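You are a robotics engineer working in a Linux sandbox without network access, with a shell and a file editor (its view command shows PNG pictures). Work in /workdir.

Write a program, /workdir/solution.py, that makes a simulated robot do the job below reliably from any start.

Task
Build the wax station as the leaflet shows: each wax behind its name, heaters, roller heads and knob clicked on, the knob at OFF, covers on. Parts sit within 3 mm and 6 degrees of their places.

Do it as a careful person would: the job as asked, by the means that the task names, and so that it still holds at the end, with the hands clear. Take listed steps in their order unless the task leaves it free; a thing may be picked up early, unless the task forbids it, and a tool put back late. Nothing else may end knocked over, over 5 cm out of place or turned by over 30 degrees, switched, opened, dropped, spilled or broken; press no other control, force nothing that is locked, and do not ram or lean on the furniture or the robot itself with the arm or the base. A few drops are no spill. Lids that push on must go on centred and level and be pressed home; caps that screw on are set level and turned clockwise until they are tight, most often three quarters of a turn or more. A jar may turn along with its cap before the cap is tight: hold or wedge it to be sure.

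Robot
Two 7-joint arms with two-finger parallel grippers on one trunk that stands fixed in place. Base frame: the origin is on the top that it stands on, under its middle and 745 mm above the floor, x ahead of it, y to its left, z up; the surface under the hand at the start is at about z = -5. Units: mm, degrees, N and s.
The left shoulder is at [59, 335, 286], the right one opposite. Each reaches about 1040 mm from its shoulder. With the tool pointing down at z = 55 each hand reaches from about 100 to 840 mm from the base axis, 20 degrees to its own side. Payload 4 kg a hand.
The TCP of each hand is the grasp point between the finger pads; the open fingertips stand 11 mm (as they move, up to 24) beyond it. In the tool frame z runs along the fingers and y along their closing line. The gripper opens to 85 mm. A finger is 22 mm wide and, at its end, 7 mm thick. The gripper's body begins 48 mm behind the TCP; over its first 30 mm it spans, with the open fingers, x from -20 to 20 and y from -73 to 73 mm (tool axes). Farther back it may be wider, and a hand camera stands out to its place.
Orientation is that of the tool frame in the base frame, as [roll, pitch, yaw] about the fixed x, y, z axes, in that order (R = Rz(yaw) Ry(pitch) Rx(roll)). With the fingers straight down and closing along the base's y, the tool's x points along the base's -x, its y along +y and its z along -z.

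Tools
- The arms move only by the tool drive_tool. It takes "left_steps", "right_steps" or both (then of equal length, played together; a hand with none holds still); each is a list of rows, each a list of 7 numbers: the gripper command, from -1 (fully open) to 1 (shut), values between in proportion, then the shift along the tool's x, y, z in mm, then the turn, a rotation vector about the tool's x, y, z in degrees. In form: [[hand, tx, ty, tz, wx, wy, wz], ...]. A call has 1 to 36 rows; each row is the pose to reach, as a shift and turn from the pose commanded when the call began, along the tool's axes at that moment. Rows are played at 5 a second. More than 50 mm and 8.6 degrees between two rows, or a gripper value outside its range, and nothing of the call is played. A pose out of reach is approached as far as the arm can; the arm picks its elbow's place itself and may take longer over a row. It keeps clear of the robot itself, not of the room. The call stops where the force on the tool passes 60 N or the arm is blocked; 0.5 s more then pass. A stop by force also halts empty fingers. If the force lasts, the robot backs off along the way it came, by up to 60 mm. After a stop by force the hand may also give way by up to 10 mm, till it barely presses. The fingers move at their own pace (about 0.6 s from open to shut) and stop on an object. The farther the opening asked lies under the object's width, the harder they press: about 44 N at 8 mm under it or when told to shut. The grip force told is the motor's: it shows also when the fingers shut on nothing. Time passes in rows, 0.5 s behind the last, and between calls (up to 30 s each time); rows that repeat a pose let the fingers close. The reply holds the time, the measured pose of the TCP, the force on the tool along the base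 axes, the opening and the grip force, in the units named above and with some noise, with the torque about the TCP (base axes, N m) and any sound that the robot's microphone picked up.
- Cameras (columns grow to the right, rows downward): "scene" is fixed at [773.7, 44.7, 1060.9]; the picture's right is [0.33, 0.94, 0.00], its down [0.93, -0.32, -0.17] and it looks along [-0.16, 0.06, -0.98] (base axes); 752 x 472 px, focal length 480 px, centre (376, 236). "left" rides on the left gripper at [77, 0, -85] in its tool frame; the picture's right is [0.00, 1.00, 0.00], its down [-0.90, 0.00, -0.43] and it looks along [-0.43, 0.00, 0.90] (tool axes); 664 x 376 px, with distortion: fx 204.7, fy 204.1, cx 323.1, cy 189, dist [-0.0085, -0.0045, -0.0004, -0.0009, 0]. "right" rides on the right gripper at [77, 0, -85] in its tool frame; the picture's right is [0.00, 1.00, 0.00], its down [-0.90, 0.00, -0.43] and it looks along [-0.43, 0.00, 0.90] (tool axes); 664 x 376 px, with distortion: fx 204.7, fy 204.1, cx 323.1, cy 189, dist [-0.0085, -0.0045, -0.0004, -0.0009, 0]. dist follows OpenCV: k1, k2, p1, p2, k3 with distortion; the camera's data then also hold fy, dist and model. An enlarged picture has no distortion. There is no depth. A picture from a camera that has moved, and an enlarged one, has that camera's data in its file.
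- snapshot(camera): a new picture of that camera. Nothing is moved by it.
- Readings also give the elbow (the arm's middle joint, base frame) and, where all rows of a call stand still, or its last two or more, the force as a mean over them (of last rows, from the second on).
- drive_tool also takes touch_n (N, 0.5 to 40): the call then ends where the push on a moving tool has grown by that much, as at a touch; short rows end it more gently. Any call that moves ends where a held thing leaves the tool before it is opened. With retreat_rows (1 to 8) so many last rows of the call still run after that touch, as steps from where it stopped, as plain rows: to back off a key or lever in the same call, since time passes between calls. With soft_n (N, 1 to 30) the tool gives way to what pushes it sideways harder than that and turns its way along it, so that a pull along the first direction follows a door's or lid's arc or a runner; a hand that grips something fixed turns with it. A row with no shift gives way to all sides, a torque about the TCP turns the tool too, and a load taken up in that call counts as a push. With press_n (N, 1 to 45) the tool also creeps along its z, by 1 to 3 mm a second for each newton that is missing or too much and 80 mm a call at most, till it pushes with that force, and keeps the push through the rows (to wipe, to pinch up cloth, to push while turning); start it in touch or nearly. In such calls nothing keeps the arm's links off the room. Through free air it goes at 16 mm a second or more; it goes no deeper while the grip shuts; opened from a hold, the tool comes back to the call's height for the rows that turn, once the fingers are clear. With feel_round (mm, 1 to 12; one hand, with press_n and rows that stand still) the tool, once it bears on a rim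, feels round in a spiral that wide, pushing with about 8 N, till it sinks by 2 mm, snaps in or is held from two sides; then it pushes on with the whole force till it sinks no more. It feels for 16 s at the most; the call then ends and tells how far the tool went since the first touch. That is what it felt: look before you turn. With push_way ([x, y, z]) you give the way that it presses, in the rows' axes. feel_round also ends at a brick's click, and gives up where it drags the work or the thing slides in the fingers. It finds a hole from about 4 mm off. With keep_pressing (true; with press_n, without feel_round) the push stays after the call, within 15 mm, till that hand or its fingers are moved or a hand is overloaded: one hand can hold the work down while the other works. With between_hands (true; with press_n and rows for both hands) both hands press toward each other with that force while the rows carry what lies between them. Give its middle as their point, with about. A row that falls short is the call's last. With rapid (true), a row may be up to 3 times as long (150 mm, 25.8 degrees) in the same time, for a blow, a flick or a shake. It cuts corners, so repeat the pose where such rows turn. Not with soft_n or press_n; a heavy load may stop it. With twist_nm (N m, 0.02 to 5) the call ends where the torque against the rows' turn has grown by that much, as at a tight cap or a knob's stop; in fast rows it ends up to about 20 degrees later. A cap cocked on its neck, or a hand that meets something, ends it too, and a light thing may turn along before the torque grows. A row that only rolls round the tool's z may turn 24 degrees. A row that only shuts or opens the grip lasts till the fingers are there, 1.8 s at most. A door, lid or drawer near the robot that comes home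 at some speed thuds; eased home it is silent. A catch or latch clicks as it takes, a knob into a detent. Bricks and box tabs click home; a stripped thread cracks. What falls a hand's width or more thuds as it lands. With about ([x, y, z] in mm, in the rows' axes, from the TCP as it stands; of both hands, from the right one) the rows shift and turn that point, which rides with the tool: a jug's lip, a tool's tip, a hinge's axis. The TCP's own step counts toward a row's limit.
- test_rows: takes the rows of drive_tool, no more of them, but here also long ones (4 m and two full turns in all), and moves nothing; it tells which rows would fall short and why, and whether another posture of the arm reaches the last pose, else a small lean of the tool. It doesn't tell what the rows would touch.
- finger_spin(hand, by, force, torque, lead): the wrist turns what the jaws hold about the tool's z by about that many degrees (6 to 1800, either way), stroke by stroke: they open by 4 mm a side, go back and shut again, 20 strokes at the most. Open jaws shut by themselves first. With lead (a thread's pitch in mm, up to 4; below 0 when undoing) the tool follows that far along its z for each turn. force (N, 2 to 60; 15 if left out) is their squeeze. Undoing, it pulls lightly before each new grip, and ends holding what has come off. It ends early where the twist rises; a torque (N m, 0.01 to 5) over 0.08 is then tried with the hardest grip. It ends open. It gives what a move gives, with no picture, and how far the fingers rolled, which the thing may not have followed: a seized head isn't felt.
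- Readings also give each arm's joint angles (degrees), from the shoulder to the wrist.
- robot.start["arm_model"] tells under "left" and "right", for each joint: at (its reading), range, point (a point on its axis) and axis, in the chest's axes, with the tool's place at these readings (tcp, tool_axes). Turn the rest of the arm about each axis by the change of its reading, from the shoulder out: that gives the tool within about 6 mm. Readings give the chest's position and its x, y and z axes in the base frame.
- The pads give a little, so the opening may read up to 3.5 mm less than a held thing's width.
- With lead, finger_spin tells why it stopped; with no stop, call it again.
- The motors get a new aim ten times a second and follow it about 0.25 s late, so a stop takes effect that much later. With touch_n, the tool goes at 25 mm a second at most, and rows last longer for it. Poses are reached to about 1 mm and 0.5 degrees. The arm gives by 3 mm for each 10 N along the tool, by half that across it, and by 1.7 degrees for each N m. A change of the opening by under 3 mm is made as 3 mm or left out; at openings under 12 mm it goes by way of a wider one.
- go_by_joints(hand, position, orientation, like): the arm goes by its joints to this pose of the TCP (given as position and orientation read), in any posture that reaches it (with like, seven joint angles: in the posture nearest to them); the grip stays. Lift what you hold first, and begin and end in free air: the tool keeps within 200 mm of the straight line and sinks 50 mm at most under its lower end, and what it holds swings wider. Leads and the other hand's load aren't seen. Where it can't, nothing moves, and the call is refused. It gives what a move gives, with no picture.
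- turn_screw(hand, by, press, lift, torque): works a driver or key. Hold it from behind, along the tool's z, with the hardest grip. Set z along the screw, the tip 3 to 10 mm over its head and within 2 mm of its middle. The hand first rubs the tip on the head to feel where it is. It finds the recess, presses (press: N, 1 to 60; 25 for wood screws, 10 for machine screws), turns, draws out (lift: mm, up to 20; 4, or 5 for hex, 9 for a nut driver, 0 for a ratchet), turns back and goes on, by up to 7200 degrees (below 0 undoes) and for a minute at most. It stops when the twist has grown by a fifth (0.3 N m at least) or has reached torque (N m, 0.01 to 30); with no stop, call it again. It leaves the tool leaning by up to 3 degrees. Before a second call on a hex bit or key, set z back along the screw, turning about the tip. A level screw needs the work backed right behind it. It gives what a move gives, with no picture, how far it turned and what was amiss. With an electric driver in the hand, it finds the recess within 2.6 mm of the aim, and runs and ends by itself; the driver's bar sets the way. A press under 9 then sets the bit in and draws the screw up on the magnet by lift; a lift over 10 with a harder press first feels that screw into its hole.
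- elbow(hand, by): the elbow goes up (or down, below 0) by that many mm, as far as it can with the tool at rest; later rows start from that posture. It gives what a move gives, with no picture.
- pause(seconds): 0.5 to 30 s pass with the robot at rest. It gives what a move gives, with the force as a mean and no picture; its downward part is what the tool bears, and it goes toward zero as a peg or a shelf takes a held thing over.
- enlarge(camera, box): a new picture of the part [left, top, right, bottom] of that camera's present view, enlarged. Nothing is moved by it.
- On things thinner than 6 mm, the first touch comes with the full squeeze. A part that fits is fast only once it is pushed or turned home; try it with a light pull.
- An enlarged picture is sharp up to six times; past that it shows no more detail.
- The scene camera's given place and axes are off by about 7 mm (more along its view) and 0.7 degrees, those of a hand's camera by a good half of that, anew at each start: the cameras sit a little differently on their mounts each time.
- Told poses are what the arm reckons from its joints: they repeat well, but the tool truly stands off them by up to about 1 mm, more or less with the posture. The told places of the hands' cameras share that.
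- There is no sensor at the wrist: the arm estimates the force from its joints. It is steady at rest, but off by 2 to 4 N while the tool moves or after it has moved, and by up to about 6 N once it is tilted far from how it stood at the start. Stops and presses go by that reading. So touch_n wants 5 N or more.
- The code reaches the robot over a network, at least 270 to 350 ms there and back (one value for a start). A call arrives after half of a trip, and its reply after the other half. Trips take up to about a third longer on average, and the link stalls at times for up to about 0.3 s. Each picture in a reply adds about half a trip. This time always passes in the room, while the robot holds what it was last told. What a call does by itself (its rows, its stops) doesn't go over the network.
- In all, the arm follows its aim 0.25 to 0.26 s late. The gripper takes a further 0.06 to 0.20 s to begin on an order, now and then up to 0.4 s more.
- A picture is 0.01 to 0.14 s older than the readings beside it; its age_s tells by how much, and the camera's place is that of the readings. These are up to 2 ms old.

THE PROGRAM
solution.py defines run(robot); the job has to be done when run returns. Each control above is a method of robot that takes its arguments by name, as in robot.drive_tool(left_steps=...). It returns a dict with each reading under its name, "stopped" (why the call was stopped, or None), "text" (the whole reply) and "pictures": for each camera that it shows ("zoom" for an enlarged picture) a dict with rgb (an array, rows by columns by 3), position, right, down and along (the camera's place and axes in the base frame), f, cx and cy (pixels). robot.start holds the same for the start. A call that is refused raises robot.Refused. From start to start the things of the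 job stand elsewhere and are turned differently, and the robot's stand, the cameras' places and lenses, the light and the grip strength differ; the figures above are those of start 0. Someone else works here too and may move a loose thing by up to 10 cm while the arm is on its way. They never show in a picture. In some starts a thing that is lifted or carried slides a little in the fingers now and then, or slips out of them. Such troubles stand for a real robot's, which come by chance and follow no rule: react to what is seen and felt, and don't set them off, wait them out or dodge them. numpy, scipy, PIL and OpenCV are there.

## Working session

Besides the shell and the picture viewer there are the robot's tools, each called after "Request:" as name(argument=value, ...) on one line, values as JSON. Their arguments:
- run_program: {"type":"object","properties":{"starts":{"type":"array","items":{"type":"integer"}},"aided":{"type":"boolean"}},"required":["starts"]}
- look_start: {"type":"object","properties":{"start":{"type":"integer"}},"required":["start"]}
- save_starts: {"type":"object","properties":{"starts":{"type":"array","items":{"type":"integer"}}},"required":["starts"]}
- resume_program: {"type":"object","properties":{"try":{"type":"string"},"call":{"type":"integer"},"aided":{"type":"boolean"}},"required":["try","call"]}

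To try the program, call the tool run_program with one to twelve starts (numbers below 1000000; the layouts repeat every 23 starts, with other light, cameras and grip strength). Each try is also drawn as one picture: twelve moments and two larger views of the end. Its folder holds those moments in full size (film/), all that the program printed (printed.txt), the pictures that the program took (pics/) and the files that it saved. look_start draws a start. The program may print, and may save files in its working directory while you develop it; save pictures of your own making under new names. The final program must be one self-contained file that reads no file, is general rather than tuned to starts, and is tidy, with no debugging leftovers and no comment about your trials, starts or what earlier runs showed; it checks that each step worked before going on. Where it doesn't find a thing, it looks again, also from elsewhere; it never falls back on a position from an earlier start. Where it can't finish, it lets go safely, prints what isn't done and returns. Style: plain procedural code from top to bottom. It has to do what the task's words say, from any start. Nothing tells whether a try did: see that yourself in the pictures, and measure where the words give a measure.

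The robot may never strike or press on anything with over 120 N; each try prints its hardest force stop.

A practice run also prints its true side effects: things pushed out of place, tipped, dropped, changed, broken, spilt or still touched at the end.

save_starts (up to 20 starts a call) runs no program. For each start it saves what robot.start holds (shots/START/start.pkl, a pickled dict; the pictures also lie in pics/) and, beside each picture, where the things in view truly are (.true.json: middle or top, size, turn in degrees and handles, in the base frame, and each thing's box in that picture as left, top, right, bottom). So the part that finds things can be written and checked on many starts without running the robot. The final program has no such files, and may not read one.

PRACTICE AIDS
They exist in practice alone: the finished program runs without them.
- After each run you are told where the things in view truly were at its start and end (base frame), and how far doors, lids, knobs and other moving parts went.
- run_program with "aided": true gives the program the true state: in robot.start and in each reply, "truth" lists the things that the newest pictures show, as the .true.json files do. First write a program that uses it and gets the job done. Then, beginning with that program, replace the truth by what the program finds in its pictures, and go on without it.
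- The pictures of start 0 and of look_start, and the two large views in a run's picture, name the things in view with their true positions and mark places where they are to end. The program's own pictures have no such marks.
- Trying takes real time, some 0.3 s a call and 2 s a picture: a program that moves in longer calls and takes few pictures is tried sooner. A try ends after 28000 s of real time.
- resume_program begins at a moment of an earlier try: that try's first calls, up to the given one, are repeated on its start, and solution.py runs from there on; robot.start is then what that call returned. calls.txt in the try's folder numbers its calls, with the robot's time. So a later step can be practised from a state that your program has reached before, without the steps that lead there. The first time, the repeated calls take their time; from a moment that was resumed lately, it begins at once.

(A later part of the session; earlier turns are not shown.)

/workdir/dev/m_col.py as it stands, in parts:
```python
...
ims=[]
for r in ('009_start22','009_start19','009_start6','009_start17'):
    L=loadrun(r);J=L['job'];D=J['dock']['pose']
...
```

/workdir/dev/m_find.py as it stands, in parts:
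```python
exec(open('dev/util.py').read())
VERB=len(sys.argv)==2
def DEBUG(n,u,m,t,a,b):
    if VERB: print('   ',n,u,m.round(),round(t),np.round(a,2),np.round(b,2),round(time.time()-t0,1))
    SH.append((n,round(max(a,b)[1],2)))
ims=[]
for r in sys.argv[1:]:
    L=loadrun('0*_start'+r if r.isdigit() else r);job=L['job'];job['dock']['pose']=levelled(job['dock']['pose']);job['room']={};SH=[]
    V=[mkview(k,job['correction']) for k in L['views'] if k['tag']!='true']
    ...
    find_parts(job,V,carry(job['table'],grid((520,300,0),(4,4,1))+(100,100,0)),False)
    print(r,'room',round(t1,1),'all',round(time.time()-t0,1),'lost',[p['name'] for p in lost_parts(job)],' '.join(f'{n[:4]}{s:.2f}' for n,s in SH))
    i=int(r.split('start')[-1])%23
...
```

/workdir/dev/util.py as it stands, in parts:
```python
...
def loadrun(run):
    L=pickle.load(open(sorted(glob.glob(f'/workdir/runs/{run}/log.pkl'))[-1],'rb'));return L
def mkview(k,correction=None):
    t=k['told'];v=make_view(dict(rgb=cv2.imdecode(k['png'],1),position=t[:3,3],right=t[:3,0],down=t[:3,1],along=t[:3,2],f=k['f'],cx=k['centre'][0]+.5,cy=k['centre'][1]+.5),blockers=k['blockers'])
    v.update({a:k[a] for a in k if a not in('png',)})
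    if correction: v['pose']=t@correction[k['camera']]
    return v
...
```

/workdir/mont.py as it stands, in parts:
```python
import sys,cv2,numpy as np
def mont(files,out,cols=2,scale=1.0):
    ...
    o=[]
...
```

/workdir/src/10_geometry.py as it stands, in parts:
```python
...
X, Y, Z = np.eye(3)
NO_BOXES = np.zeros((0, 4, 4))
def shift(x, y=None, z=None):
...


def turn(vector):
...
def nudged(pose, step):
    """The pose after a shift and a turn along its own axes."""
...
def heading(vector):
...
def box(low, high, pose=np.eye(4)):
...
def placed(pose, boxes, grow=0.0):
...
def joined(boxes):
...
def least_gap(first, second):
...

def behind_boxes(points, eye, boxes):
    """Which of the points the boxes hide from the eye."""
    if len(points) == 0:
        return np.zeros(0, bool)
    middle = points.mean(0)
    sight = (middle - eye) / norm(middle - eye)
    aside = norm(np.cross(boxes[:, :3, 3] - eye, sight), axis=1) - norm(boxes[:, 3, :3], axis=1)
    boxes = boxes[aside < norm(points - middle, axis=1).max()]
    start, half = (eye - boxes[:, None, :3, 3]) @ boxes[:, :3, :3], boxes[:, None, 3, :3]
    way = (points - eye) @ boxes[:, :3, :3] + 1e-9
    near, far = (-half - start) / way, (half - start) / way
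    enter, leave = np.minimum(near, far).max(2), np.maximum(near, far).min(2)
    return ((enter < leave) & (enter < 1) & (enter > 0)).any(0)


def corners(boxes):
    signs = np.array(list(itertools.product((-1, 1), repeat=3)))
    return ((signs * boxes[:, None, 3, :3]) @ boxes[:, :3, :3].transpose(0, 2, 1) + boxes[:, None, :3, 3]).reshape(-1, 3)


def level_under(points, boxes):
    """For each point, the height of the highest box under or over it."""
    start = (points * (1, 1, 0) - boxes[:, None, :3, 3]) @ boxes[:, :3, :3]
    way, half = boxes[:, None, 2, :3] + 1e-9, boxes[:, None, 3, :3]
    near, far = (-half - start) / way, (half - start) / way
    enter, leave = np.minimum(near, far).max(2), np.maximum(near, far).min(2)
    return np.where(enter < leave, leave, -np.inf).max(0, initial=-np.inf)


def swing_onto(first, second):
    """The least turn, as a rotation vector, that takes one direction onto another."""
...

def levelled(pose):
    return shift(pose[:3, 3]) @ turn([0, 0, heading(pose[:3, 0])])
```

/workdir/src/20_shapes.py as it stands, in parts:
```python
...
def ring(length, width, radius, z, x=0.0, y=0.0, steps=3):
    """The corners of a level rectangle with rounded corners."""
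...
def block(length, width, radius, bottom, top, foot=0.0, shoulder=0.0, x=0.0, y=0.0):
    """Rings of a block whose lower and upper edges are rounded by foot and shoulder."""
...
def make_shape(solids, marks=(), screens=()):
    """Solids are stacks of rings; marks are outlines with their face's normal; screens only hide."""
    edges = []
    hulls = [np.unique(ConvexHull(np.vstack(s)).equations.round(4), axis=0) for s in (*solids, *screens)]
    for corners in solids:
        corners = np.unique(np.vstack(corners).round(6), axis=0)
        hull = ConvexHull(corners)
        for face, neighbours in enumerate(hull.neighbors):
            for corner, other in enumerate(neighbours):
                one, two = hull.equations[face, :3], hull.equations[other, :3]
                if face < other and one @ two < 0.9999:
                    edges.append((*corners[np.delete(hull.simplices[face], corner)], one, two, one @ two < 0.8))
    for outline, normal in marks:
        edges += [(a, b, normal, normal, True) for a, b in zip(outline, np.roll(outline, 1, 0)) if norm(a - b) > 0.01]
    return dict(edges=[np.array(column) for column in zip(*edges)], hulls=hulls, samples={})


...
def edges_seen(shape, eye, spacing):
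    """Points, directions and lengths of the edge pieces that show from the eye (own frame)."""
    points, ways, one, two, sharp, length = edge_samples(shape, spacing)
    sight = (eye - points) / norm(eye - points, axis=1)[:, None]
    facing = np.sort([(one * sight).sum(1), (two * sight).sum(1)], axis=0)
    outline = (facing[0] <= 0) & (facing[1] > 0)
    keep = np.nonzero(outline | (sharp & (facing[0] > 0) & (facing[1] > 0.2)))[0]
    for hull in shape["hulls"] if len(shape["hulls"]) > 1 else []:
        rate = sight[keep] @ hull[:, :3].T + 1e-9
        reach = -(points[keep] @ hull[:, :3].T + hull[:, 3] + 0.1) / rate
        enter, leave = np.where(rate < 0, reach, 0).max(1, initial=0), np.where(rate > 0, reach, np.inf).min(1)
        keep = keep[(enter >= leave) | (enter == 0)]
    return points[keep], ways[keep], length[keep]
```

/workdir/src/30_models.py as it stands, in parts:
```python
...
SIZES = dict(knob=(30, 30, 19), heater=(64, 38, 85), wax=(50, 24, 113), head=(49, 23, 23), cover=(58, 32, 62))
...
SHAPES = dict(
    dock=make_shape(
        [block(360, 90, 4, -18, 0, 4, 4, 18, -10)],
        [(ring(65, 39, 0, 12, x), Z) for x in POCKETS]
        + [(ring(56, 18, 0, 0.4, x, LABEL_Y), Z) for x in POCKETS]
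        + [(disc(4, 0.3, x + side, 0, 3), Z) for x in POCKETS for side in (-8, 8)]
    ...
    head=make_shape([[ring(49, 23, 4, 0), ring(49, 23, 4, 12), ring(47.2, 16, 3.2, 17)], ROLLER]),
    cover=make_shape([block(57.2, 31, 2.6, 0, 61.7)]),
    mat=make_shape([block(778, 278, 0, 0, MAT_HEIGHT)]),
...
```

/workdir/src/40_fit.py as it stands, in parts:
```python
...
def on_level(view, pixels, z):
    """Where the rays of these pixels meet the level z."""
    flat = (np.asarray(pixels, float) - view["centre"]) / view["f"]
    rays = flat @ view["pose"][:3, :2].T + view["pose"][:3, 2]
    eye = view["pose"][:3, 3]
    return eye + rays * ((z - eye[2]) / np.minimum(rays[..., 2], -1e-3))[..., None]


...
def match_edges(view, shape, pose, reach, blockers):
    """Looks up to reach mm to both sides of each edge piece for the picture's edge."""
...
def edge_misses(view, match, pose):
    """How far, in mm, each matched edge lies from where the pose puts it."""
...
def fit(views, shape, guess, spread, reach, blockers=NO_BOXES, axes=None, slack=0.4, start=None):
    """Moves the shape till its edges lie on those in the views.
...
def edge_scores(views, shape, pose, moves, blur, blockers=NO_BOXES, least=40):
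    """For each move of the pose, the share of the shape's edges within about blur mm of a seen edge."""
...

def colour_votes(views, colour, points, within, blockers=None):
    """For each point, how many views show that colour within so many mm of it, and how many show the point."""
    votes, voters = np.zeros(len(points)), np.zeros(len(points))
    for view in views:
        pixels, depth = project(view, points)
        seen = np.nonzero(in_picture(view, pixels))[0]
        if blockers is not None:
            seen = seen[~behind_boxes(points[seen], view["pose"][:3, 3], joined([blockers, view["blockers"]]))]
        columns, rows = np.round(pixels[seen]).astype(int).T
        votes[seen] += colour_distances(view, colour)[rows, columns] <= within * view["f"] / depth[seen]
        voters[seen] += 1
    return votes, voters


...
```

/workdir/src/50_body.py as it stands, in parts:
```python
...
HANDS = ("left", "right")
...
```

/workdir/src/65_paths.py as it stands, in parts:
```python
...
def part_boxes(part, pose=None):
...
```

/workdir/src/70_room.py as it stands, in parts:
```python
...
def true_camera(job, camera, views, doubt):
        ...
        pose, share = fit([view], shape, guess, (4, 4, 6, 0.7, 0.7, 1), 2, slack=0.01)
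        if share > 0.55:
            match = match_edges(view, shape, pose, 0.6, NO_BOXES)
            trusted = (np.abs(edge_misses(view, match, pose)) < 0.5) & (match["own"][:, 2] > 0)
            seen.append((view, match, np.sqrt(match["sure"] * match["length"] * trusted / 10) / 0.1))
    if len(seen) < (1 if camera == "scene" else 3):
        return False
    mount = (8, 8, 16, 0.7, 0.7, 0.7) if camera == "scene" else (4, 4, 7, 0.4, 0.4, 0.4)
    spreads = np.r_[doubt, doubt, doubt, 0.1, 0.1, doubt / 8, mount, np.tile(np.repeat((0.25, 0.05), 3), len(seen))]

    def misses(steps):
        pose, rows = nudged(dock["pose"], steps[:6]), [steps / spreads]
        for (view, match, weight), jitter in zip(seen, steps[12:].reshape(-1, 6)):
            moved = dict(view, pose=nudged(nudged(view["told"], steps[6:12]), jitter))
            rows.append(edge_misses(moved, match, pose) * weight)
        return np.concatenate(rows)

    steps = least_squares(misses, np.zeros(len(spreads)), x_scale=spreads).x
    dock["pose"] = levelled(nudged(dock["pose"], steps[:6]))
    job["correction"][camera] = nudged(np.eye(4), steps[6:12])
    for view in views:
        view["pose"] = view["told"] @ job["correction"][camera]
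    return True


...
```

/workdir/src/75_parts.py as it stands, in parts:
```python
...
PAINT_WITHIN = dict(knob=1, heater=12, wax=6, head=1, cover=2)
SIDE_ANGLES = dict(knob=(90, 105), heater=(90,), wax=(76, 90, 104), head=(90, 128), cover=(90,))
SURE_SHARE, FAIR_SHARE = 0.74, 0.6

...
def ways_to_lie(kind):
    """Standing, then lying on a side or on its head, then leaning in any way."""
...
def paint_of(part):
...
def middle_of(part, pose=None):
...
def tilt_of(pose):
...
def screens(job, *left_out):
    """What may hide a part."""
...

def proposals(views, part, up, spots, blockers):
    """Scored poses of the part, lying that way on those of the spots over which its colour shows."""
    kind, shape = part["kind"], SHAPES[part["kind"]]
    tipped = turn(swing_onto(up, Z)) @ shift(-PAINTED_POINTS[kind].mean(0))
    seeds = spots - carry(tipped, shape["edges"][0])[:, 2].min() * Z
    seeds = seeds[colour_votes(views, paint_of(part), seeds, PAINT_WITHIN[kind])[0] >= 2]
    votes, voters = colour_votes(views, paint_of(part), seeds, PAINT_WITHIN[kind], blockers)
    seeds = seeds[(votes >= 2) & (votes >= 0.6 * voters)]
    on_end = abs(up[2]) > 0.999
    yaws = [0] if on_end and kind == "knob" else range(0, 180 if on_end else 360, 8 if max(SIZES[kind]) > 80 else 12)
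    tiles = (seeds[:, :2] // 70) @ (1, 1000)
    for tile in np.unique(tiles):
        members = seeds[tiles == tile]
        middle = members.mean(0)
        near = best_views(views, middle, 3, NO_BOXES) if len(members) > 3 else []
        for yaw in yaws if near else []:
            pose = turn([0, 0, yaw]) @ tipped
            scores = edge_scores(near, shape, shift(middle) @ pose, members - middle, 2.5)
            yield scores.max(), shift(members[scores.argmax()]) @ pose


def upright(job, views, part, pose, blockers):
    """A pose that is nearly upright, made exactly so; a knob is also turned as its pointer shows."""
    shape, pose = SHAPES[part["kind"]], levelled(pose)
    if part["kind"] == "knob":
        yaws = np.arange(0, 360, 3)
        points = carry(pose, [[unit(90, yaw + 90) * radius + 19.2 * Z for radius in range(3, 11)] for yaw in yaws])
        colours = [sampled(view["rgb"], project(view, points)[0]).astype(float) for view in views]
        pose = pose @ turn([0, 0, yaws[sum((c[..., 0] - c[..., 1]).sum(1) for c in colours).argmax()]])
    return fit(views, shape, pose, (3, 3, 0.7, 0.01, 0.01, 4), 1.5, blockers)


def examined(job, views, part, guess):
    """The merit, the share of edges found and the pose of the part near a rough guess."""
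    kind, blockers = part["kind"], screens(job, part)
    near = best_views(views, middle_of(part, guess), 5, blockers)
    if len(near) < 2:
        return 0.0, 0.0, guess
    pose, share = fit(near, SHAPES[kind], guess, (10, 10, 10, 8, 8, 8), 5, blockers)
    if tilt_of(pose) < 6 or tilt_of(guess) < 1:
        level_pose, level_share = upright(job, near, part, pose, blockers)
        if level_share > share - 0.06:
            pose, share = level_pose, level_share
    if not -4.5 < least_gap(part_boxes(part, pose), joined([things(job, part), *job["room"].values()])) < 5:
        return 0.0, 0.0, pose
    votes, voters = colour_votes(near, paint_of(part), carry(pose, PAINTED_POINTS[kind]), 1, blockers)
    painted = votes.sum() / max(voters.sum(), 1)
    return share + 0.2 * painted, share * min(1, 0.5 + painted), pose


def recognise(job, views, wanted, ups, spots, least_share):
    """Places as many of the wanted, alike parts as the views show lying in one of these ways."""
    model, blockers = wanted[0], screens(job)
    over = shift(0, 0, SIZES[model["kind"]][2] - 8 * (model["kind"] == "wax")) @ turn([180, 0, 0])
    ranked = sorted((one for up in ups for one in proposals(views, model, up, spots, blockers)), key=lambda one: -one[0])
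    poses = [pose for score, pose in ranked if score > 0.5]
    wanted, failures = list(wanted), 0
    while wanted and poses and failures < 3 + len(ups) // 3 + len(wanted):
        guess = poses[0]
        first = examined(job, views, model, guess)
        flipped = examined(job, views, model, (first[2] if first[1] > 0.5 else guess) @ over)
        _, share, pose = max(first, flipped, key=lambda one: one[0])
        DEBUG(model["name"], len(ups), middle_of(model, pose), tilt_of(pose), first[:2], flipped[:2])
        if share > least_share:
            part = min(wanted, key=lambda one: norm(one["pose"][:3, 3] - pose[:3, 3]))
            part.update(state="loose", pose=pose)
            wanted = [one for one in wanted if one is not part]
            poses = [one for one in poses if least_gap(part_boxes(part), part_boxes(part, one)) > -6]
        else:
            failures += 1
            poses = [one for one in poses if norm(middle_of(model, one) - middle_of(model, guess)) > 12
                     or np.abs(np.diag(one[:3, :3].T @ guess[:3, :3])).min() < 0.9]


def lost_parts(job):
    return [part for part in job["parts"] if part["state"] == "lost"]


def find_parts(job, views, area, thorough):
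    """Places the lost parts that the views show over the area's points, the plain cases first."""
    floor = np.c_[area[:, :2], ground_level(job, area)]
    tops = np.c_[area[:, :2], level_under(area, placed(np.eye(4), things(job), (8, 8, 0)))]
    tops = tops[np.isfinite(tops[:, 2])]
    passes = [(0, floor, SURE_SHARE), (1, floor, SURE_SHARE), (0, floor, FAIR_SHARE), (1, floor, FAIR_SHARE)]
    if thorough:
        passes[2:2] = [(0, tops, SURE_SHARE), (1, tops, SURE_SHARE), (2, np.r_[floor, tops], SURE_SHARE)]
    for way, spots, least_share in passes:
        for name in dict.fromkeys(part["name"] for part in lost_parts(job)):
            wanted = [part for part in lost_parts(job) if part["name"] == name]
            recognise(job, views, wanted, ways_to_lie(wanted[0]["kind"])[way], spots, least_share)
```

View /workdir/pics/a.png

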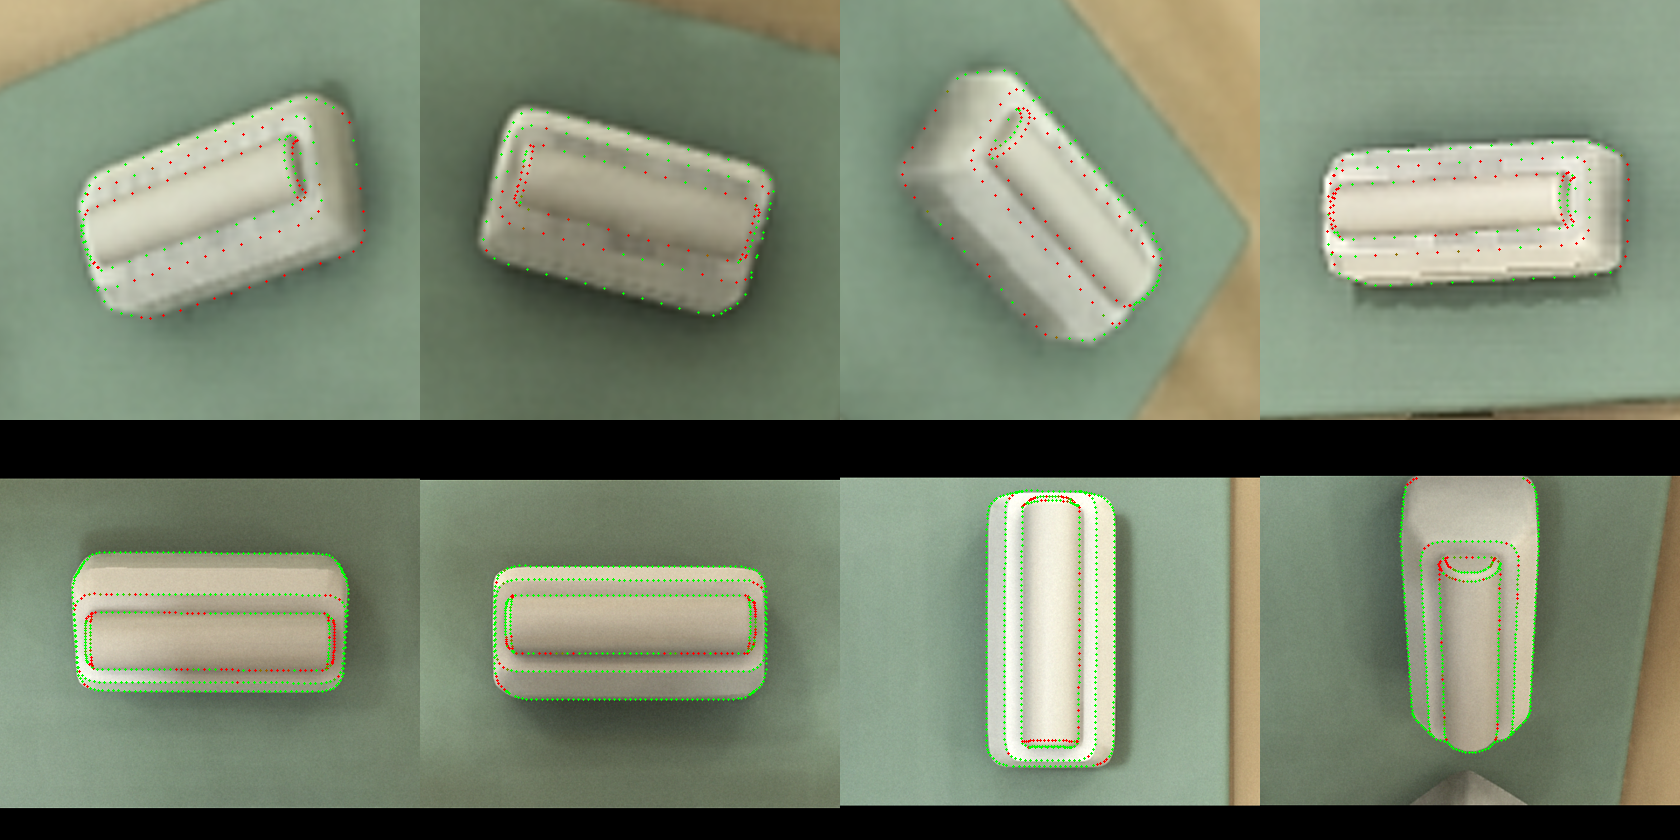

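```bash
cd /workdir; python3 - <<'EOF'
p='src/20_shapes.py';s=open(p).read()
s=s.replace("one, two, one @ two < 0.8))","one, two, 0.35 * (one @ two < 0.8)))").replace("normal, normal, True)","normal, normal, 1.0)")
s=s.replace("keep = np.nonzero(outline | (sharp & (facing[0] > 0) & (facing[1] > 0.2)))[0]","weight = np.where(outline, 1.0, sharp * (facing[0] > 0) * (facing[1] > 0.2))\n    keep = np.nonzero(weight)[0]")
s=s.replace("return points[keep], ways[keep], length[keep]","return points[keep], ways[keep], (length * weight)[keep]")
s=s.replace('"""Points, directions and lengths of the edge pieces that show from the eye (own frame)."""','"""Points, directions and lengths of the edge pieces that show from the eye; mere creases count less."""')
s=s.replace("for corners in solids:\n        corners = np.unique(np.vstack(corners).round(6), axis=0)\n        hull = ConvexHull(corners)","for rings in solids:\n        points = np.unique(np.vstack(rings).round(6), axis=0)\n        hull = ConvexHull(points)").replace("*corners[np.delete","*points[np.delete")
open(p,'w').write(s)
p='src/30_models.py';s=open(p).read()
s=s.replace("cover=make_shape([block(57.2, 31, 2.6, 0, 61.7)])","cover=make_shape([block(57.2, 31, 2.6, 0, 61.7)], [(ring(57.2, 31, 2.6, 61.7), Z)])")
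open(p,'w').write(s)
p='src/40_fit.py';s=open(p).read()
s=s.replace('''def colour_votes(views, colour, points, within, blockers=None):
    """For each point, how many views show that colour within so many mm of it, and how many show the point."""''','''def colour_votes(views, colour, points, within, blockers=None, beyond=1.0):
    """For each point, how many views show that colour within so many mm of it, and how many show the point.

    A view abstains where a blocker lies on its ray, up to beyond times the point's distance.
    """''').replace('''            seen = seen[~behind_boxes(points[seen], view["pose"][:3, 3], joined([blockers, view["blockers"]]))]
''','''            eye = view["pose"][:3, 3]
            seen = seen[~behind_boxes(eye + beyond * (points[seen] - eye), eye, joined([blockers, view["blockers"]]))]
''')
open(p,'w').write(s)
p='src/75_parts.py';s=open(p).read()
s=s.replace('''    votes, voters = colour_votes(views, paint_of(part), seeds, PAINT_WITHIN[kind], blockers)
''','''    votes, voters = colour_votes(views, paint_of(part), seeds, PAINT_WITHIN[kind],
                                 *((blockers, 1) if thorough else (placed(np.eye(4), blockers, PAINT_WITHIN[kind]), 2)))
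''').replace("def proposals(views, part, up, spots, blockers):","def proposals(views, part, up, spots, blockers, thorough):").replace("proposals(views, model, up, spots, blockers)","proposals(views, model, up, spots, blockers, thorough)").replace("spots, least_share):","spots, least_share, thorough):").replace("[way], spots, least_share)","[way], spots, least_share, thorough)")
s=s.replace('''            scores = edge_scores(near, shape, shift(middle) @ pose, members - middle, 2.5)
            yield scores.max(), shift(members[scores.argmax()]) @ pose
''','''            scores = []
            for view in near:
                scores.append(edge_scores([view], shape, shift(middle) @ pose, members - middle, 2.5))
                if np.mean(scores, 0).max() < 0.45:
                    break
            else:
                yield np.mean(scores, 0).max(), shift(members[np.mean(scores, 0).argmax()]) @ pose
''').replace("poses = [pose for score, pose in ranked if score > 0.5]","poses = [pose for _, pose in ranked]")
open(p,'w').write(s)
EOF
rm -f pics/a.png; python3 -m cProfile -o /tmp/prof dev/m_find.py 22 19 6 17; python3 -c "
import pstats;pstats.Stats('/tmp/prof').sort_stats('cumtime').print_stats(14)" | tail -16 | cut -c1-120
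```

```text
22 room 4.4 all 26.8 lost [] hone0.85 rose0.21 rose0.17 rose0.29 aloe0.81 azur0.12 heat0.92 heat0.89 heat0.33 heat0.33 heat0.44 heat0.20 heat0.34 cove0.85 cove0.77 cove0.85 cove0.85 head0.71 head0.67 head0.73 head0.69 head0.00 head0.36 head0.33 knob0.80 rose0.81 azur0.87 heat0.90 heat0.97 head0.00 head0.00 head0.59 head0.00 head0.50 head0.56 head0.00 head0.00 head0.73 head0.67 head0.73 head0.69
19 room 4.1 all 26.2 lost [] hone0.82 rose0.85 aloe0.72 aloe0.20 aloe0.19 aloe0.21 azur0.77 heat0.90 heat0.86 heat0.86 heat0.22 heat0.14 heat0.15 heat0.21 cove0.78 cove0.74 cove0.75 cove0.76 head0.66 head0.71 head0.69 head0.66 head0.29 head0.19 head0.19 knob0.77 aloe0.00 aloe0.09 aloe0.14 aloe0.11 heat0.90 cove0.55 cove0.49 cove0.27 head0.57 head0.57 head0.37 head0.57 head0.46 head0.58 head0.00 head0.47 aloe0.79 cove0.74 head0.66 head0.73 head0.69 head0.66
6 room 4.0 all 28.0 lost [] hone0.82 rose0.79 aloe0.74 azur0.78 heat0.89 heat0.90 heat0.94 heat0.25 heat0.22 heat0.26 heat0.14 cove0.79 cove0.72 cove0.72 cove0.69 cove0.35 cove0.35 cove0.29 head0.74 head0.72 head0.67 head0.75 head0.19 head0.00 head0.00 knob0.77 heat0.81 cove0.72 cove0.55 cove0.52 cove0.48 cove0.38 cove0.28 cove0.24 head0.00 head0.54 head0.61 head0.59 head0.00 head0.00 cove0.72 cove0.73 cove0.74 head0.72 head0.67
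17 room 4.0 all 41.8 lost ['head'] hone0.15 hone0.24 hone0.14 hone0.00 rose0.84 aloe0.19 aloe0.19 aloe0.15 aloe0.15 azur0.79 heat0.84 heat0.93 heat0.95 heat0.16 heat0.14 heat0.12 heat0.25 cove0.67 cove0.68 cove0.72 cove0.75 cove0.28 cove0.34 head0.71 head0.57 head0.67 head0.71 head0.38 head0.34 head0.28 knob0.69 knob0.28 knob0.31 knob0.21 hone0.84 aloe0.73 aloe0.00 aloe0.50 aloe0.00 aloe0.30 heat0.90 cove0.61 cove0.59 cove0.67 cove0.00 cove0.00 cove0.42 cove0.00 head0.38 head0.00 head0.53 head0.54 head0.00 head0.55 head0.57 head0.00 knob0.69 knob0.37 knob0.45 knob0.44 knob0.48 aloe0.21 aloe0.13 aloe0.12 aloe0.00 cove0.67 cove0.68 cove0.75 head0.71 head0.57 head0.67 head0.71 head0.33 head0.34 head0.33 knob0.69 aloe0.73 head0.00 head0.57 head0.59 head0.00 head0.00
  off honey wax cartridge [273.0, 302.0, 18.0] [ 1.83 -1.78 -1.26]
  off roller cover [584.0, 275.0, 31.0] [ 1.06 -2.46 -1.12]
  off roller cover [592.0, 379.0, 31.0] [ 1.02 -2.16 -1.53]
  off roller cover [519.0, 273.0, 31.0] [ 1.28 -1.93 -1.35]
  off roller head [607.0, -293.0, 11.0] [-74.54 -16.84   0.89]
    521/1    0.005    0.000  123.858  123.858 {built-in method builtins.exec}
        1    0.004    0.004  123.858  123.858 dev/m_find.py:1(<module>)
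        4    0.003    0.001  106.165   26.541 /workdir/src/75_parts.py:132(find_parts)
       61    0.021    0.000  105.876    1.736 /workdir/src/75_parts.py:104(recognise)
520869/249003    0.183    0.000   83.505    0.000 {built-in method builtins.sorted}
     2883    0.002    0.000   83.419    0.029 /workdir/src/75_parts.py:108(<genexpr>)
     2927    0.521    0.000   83.416    0.028 /workdir/src/75_parts.py:48(proposals)
    59669   12.219    0.000   61.340    0.001 /workdir/src/40_fit.py:142(edge_scores)
   118437    9.944    0.000   43.195    0.000 /workdir/src/10_geometry.py:89(behind_boxes)
    78793    2.865    0.000   34.829    0.000 /workdir/src/40_fit.py:46(outline_in)
  2060781   32.896    0.000   32.896    0.000 {method 'reduce' of 'numpy.ufunc' objects}
      509    0.937    0.002   32.571    0.064 /workdir/src/40_fit.py:190(colour_votes)
      432    0.011    0.000   22.133    0.051 /workdir/src/75_parts.py:86(examined)
      577    2.012    0.003   20.561    0.036 /workdir/src/40_fit.py:87(fit)
```

View /workdir/pics/a.png

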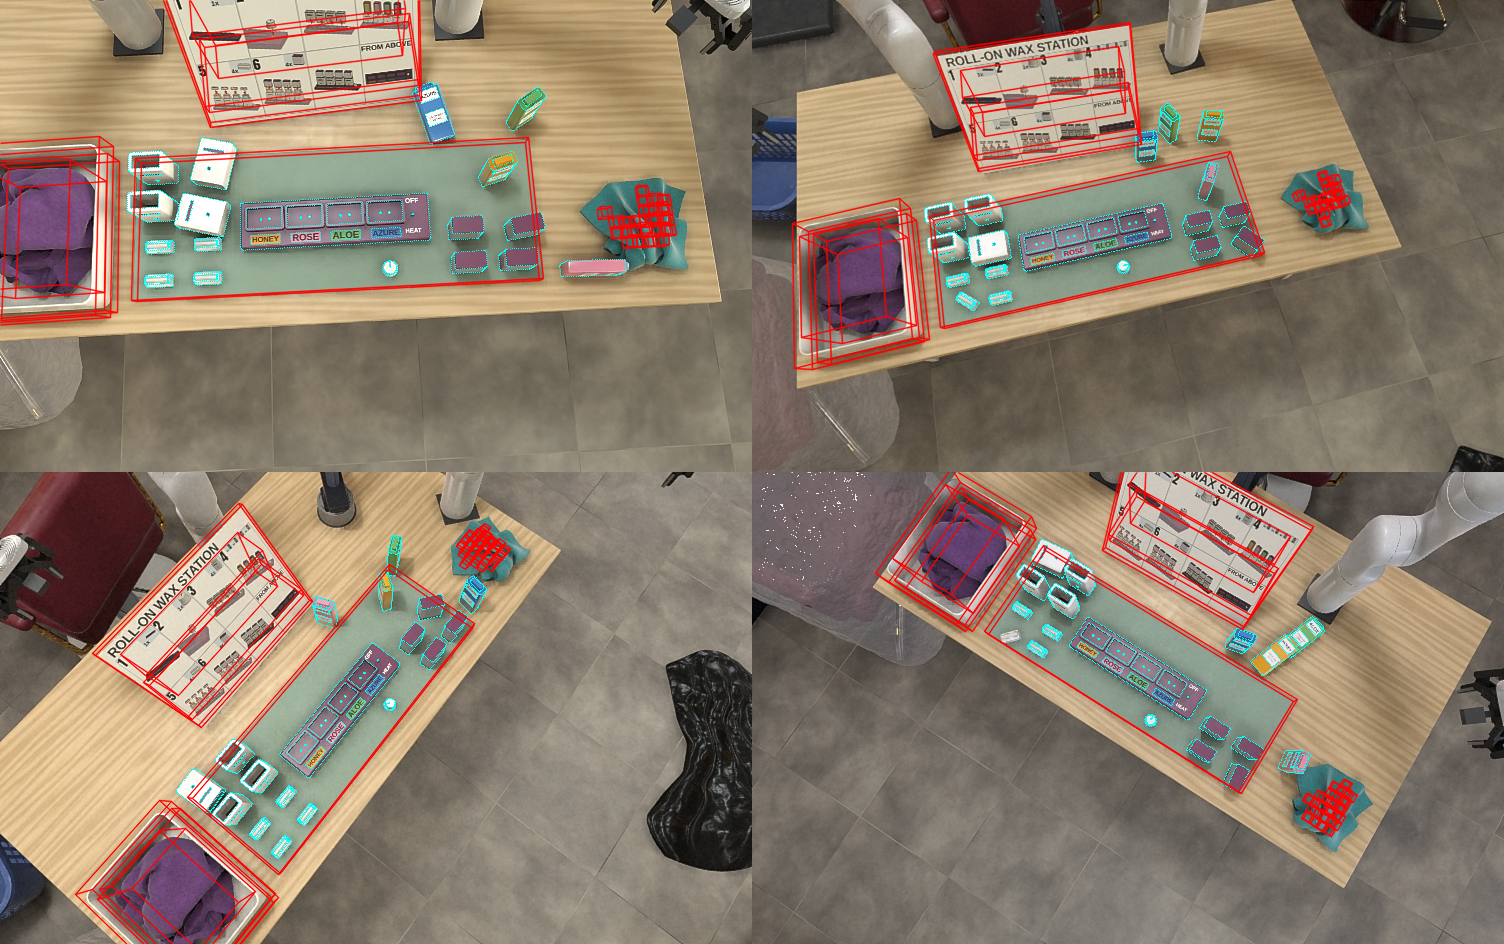

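```bash
cd /workdir; cat > dev/m_cal2.py <<'EOF'
exec(open('dev/util.py').read())
for r in sys.argv[1:]:
  L=loadrun('009_start'+r);J=L['job'];D=levelled(J['dock']['pose'])
  for c in HANDS:
    V=[mkview(k,J['correction']) for k in L['views'] if k['camera']==c and k['tag'] in('true','zone1')];S=[]
    for v in V:
        T,q=fit([v],SHAPES['dock'],D,(4,4,6,.7,.7,1),2,slack=.01);m=match_edges(v,SHAPES['dock'],T,.6,NO_BOXES)
        S.append((v,m,np.sqrt(m['sure']*m['length']*((abs(edge_misses(v,m,T))<.5)&(m['own'][:,2]>0))/10)/.1))
    for SI in ([1e-4]*5,[1,1e-4,1e-4,1e-4,1e-4],[1,1,2,3,3]):
        sp=np.r_[15,15,15,.3,.3,2,4,4,7,.4,.4,.4,SI,np.tile(np.repeat((.25,.05),3),len(S))]
        def res(x):
            P=nudged(D,x[:6]);rows=[x/sp];I=x[12:17]
            for (v,m,w),j in zip(S,x[17:].reshape(-1,6)):
                g=(m['goal']-v['centre'])/v['f'];g=g*(1+I[0]/100)*[1,1+I[1]/100]*(1+I[2]/100*(g*g).sum(1))[:,None]+I[3:5]/204
                rows.append(edge_misses(dict(v,pose=nudged(nudged(v['told'],x[6:12]),j)),dict(m,goal=g*v['f']+v['centre']),P)*w)
            return np.concatenate(rows)
        s=least_squares(res,np.zeros(len(sp)),x_scale=sp);x=s.x
        print(r,c,len(S),'cost %.0f'%s.cost,x[:6],x[6:12],x[12:17])
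  print(np.sqrt(np.diag(inv(s.jac.T@s.jac)))[:17], V[0]['centre'])
EOF
python3 dev/m_cal2.py 17 22 19 | tr -s ' '
```

```text
17 left 8 cost 1200 [-0.03 -0.04 -0.25 -0.28 0.29 0.04] [ 1.53 -1.93 5.89 0.29 -0.42 -0.08] [ 0. -0. -0. -0. -0.]
17 left 8 cost 1198 [-0.03 -0.09 -0.46 -0.31 0.29 0.05] [ 1.55 -1.95 6.53 0.3 -0.42 -0.09] [ 0.17 -0. -0. -0. -0. ]
17 left 8 cost 1180 [ 0.1 0.02 0.17 -0.33 0.26 0.01] [ 1.85 -0.7 4.42 0.14 -0.39 -0.05] [-0.26 0.13 -0.03 -0.35 -1.1 ]
17 right 5 cost 951 [ 0.38 0.16 -0.01 -0.3 0.19 -0.08] [-0.89 -2.95 1.41 0.37 -0.29 -0. ] [-0. -0. -0. 0. -0.]
17 right 5 cost 948 [ 0.36 0.19 0.29 -0.27 0.19 -0.04] [-0.83 -2.94 0.46 0.34 -0.3 -0.03] [-0.25 -0. -0. 0. -0. ]
17 right 5 cost 913 [ 0.16 0.25 1.74 -0.3 0.23 0.06] [-1.07 -0.94 -4.24 0.11 -0.29 -0.13] [-1.23 0.14 -0.24 0.29 -1.62]
[0.18 0.19 0.61 0.05 0.03 0.1 0.26 0.43 0.88 0.06 0.06 0.09 0.16 0.05 0.07 0.14 0.28] [330.3 280.5]
22 left 8 cost 401 [-0.03 0.11 0.58 -0.04 0.02 -0.12] [ 2.16 2.08 -5.99 -0.18 -0. 0.32] [-0. -0. -0. -0. -0.]
22 left 8 cost 401 [-0.03 0.11 0.62 -0.03 0.02 -0.12] [ 2.16 2.08 -6.09 -0.18 -0. 0.32] [-0.03 -0. -0. -0. -0. ]
22 left 8 cost 396 [-0.01 0.13 0.58 -0.05 0.03 -0.15] [ 2.29 2.11 -6.3 -0.22 -0. 0.34] [-0.06 -0.06 0.03 -0.1 -0.16]
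22 right 5 cost 390 [ 1.45 0.15 -0.17 -0.13 -0.04 0.09] [ 4.44 -2.99 3.85 -0.24 0.34 0.13] [-0. -0. -0. 0. -0.]
22 right 5 cost 387 [ 1.43 0.17 0.08 -0.1 -0.04 0.13] [ 4.52 -2.99 2.94 -0.26 0.33 0.09] [-0.25 -0. -0. 0. -0. ]
22 right 5 cost 374 [ 1.29 0.21 0.67 -0.15 -0.03 0.21] [ 4.26 -2.23 0.76 -0.36 0.31 0.02] [-0.71 -0.02 -0.07 0.34 -0.7 ]
[0.18 0.18 0.55 0.04 0.03 0.09 0.24 0.38 0.81 0.06 0.05 0.08 0.16 0.05 0.06 0.13 0.26] [331.1 279.5]
19 left 5 cost 253 [ 0.01 0.09 0.14 -0.02 0.05 -0.1 ] [-2.71 -3.68 4.53 0.29 -0.05 -0.34] [ 0. -0. -0. 0. -0.]
19 left 5 cost 253 [ 0.01 0.08 0.11 -0.02 0.05 -0.09] [-2.7 -3.68 4.63 0.29 -0.05 -0.35] [ 0.03 -0. -0. 0. -0. ]
19 left 5 cost 250 [ 0.07 0.13 0.59 -0.02 0.04 -0.12] [-2.69 -3.03 3.26 0.18 -0.05 -0.32] [-0.25 0.05 0.02 -0.04 -0.66]
19 right 8 cost 891 [ 0.19 -0.11 -0.33 -0.17 0.03 0.16] [ 1.27 1.3 4.31 0.13 0.12 -0.13] [-0. -0. -0. 0. -0.]
19 right 8 cost 891 [ 0.19 -0.11 -0.32 -0.17 0.03 0.16] [ 1.27 1.3 4.28 0.13 0.12 -0.13] [-0.01 -0. -0. 0. -0. ]
19 right 8 cost 876 [ 0.08 -0.06 0.19 -0.18 0.05 0.2 ] [ 1.08 2.22 2.34 0.05 0.11 -0.17] [-0.4 0.08 -0.17 0.21 -0.66]
[0.16 0.17 0.44 0.04 0.03 0.07 0.22 0.34 0.62 0.05 0.05 0.06 0.11 0.04 0.06 0.1 0.21] [330.2 279.7]
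```

```bash
cd /workdir; python3 - <<'EOF'
p='src/10_geometry.py';s=open(p).read()
s=s.replace('''def levelled(pose):
    return shift(pose[:3, 3]) @ turn([0, 0, heading(pose[:3, 0])])
''','''def levelled(pose, level):
    """The pose, turned so that its z is that of the level."""
    return pose @ turn(swing_onto(Z, level[:3, 2] @ pose[:3, :3]))
''')
open(p,'w').write(s)
p='src/70_room.py';s=open(p).read()
s=s.replace('levelled(nudged(dock["pose"], steps[:6]))','nudged(dock["pose"], steps[:6])')
s=s.replace('''    spreads = np.r_[doubt, doubt, doubt, 0.1, 0.1, doubt / 8, mount, np.tile(np.repeat((0.25, 0.05), 3), len(seen))]
''','''    place = np.minimum(doubt * np.repeat((1, 0.1), 3), (20, 20, 20, 0.3, 0.3, 3))
    spreads = np.r_[place, mount, np.tile(np.repeat((0.25, 0.05), 3), len(seen))]
''')
open(p,'w').write(s)
p='src/75_parts.py';s=open(p).read()
s=s.replace('levelled(pose)','levelled(pose, job["table"])').replace("SURE_SHARE, FAIR_SHARE = 0.74, 0.6","SURE_SHARE, FAIR_SHARE = 0.8, 0.56")
s=s.replace("return share + 0.2 * painted, share","return share + 0.2 * painted + 0.04 * (tilt_of(pose) < 1), share")
i=s.index("def recognise(");j=s.index("def lost_parts(")
s=s[:i]+'''def best_reading(job, views, part, guesses):
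    """The best of the guesses and of their upside-down twins."""
    over = shift(0, 0, SIZES[part["kind"]][2] - 8 * (part["kind"] == "wax")) @ turn([180, 0, 0])
    results = []
    for guess in guesses:
        results.append(examined(job, views, part, guess))
        results.append(examined(job, views, part, (results[-1][2] if results[-1][1] > 0.4 else guess) @ over))
    return max(results, key=lambda result: result[0], default=(0.0, 0.0, None))


def ranked(scored_poses):
    return [pose for _, pose in sorted(scored_poses, key=lambda one: -one[0])]


def recognise(job, views, wanted, way, spots, thorough):
    """Places as many of the wanted, alike parts as the views show lying in that way."""
    model, blockers = wanted[0], screens(job)
    ways = ways_to_lie(model["kind"])
    poses = ranked(one for up in ways[way] for one in proposals(views, model, up, spots, blockers, thorough))
    failures = 0
    while wanted and poses and failures < 2 + 3 * way + len(wanted):
        guess = poses[0]
        merit, share, pose = best_reading(job, views, model, [guess])
        if 0.45 < share < SURE_SHARE:
            close = spots[norm((spots - middle_of(model, pose))[:, :2], axis=1) < 40]
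            rivals = [ranked(proposals(views, model, up, close, blockers, True))[:1] for up in ways[0] + ways[1]]
            merit, share, pose = max((merit, share, pose), best_reading(job, views, model, sum(rivals, [])),
                                     key=lambda result: result[0])
        DEBUG(model["name"], way, middle_of(model, pose), tilt_of(pose), merit, share)
        if share > FAIR_SHARE:
            part = min(wanted, key=lambda one: norm(one["pose"][:3, 3] - pose[:3, 3]))
            part.update(state="loose", pose=pose)
            wanted = [one for one in wanted if one is not part]
            poses = [one for one in poses if least_gap(part_boxes(part), part_boxes(part, one)) > -6]
        else:
            failures += 1
            poses = [one for one in poses if norm(middle_of(model, one) - middle_of(model, guess)) > 12
                     or np.abs(np.diag(one[:3, :3].T @ guess[:3, :3])).min() < 0.9]


'''+s[j:]
i=s.index("    passes = [(0, floor")
s=s[:i]+'''    for way in range(3 if thorough else 2):
        for name in dict.fromkeys(part["name"] for part in lost_parts(job)):
            wanted = [part for part in lost_parts(job) if part["name"] == name]
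            recognise(job, views, wanted, way, np.r_[floor, tops] if thorough else floor, thorough)


'''
s=s.replace("tiles = (seeds[:, :2] // 70) @ (1, 1000)","tiles = (seeds // (70, 70, 100)) @ (1, 100, 10000)")
open(p,'w').write(s)
p='src/10_geometry.py';s=open(p).read()
i=s.index("    start, half = (eye");j=s.index("def corners")
s=s[:i]+'''    if len(boxes) == 0:
        return np.zeros(len(points), bool)
    enter, leave = ray_spans(eye[None], points - eye, boxes)
    return ((enter < leave) & (enter < 1) & (enter > 0)).any(0)


'''+s[j:]
i=s.index("    start = (points * (1, 1, 0)");j=s.index("    return np.where(enter < leave, leave")
s=s[:i]+"    enter, leave = ray_spans(points * (1, 1, 0), Z[None], boxes)\n"+s[j:]
s=s.replace('''def behind_boxes(''','''def ray_spans(origins, ways, boxes):
    """Where, in lengths of its way, each ray enters and leaves each box."""
    own_axes, half = boxes[:, :3, :3].transpose(0, 2, 1), boxes[:, 3, :3, None]
    start, way = own_axes @ (origins.T - boxes[:, :3, 3:]), own_axes @ ways.T + 1e-9
    middle, reach = -start / way, half / np.abs(way)
    return (middle - reach).max(1), (middle + reach).min(1)


def behind_boxes(''')
open(p,'w').write(s)
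p='dev/m_find.py';s=open(p).read()
s=s.replace("job['dock']['pose']=levelled(job['dock']['pose']);","").replace("round(max(a,b)[1],2)","round(b,2)").replace("for n,s in SH)","for n,s in SH if s>.35)")
open(p,'w').write(s)
EOF
python3 dev/m_find.py 22 19 & python3 dev/m_find.py 6 17; wait
```

```text
22 room 3.9 all 16.2 lost [] hone0.85 aloe0.81 heat0.92 heat0.89 heat0.44 cove0.86 cove0.77 cove0.85 cove0.85 head0.71 head0.67 head0.73 head0.69 knob0.81 rose0.81 azur0.87 heat0.90 heat0.97
19 room 4.1 all 15.8 lost [] hone0.81 rose0.85 aloe0.72 azur0.77 heat0.90 heat0.86 heat0.85 cove0.79 cove0.75 cove0.81 cove0.76 head0.66 head0.70 head0.69 head0.66 knob0.78 heat0.90
6 room 3.9 all 18.6 lost [] hone0.82 rose0.79 aloe0.75 azur0.79 heat0.89 heat0.90 heat0.94 cove0.80 cove0.77 cove0.72 cove0.68 head0.74 head0.73 head0.67 head0.75 knob0.77 heat0.81
17 room 4.0 all 18.9 lost [] rose0.84 azur0.79 heat0.85 heat0.94 heat0.94 cove0.74 cove0.69 cove0.75 cove0.74 head0.72 head0.67 head0.57 head0.71 knob0.71 hone0.84 aloe0.73 heat0.92
  off honey wax cartridge [273.0, 302.0, 18.0] [ 1.82 -1.83 -1.24]
  off roller cover [584.0, 275.0, 31.0] [ 1.16 -2.54 -1.11]
  off rose wax cartridge [484.0, 472.0, 48.0] [ 1.63 -1.6  -1.14]
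  off roller cover [592.0, 379.0, 31.0] [ 1.08 -2.2  -1.47]
```

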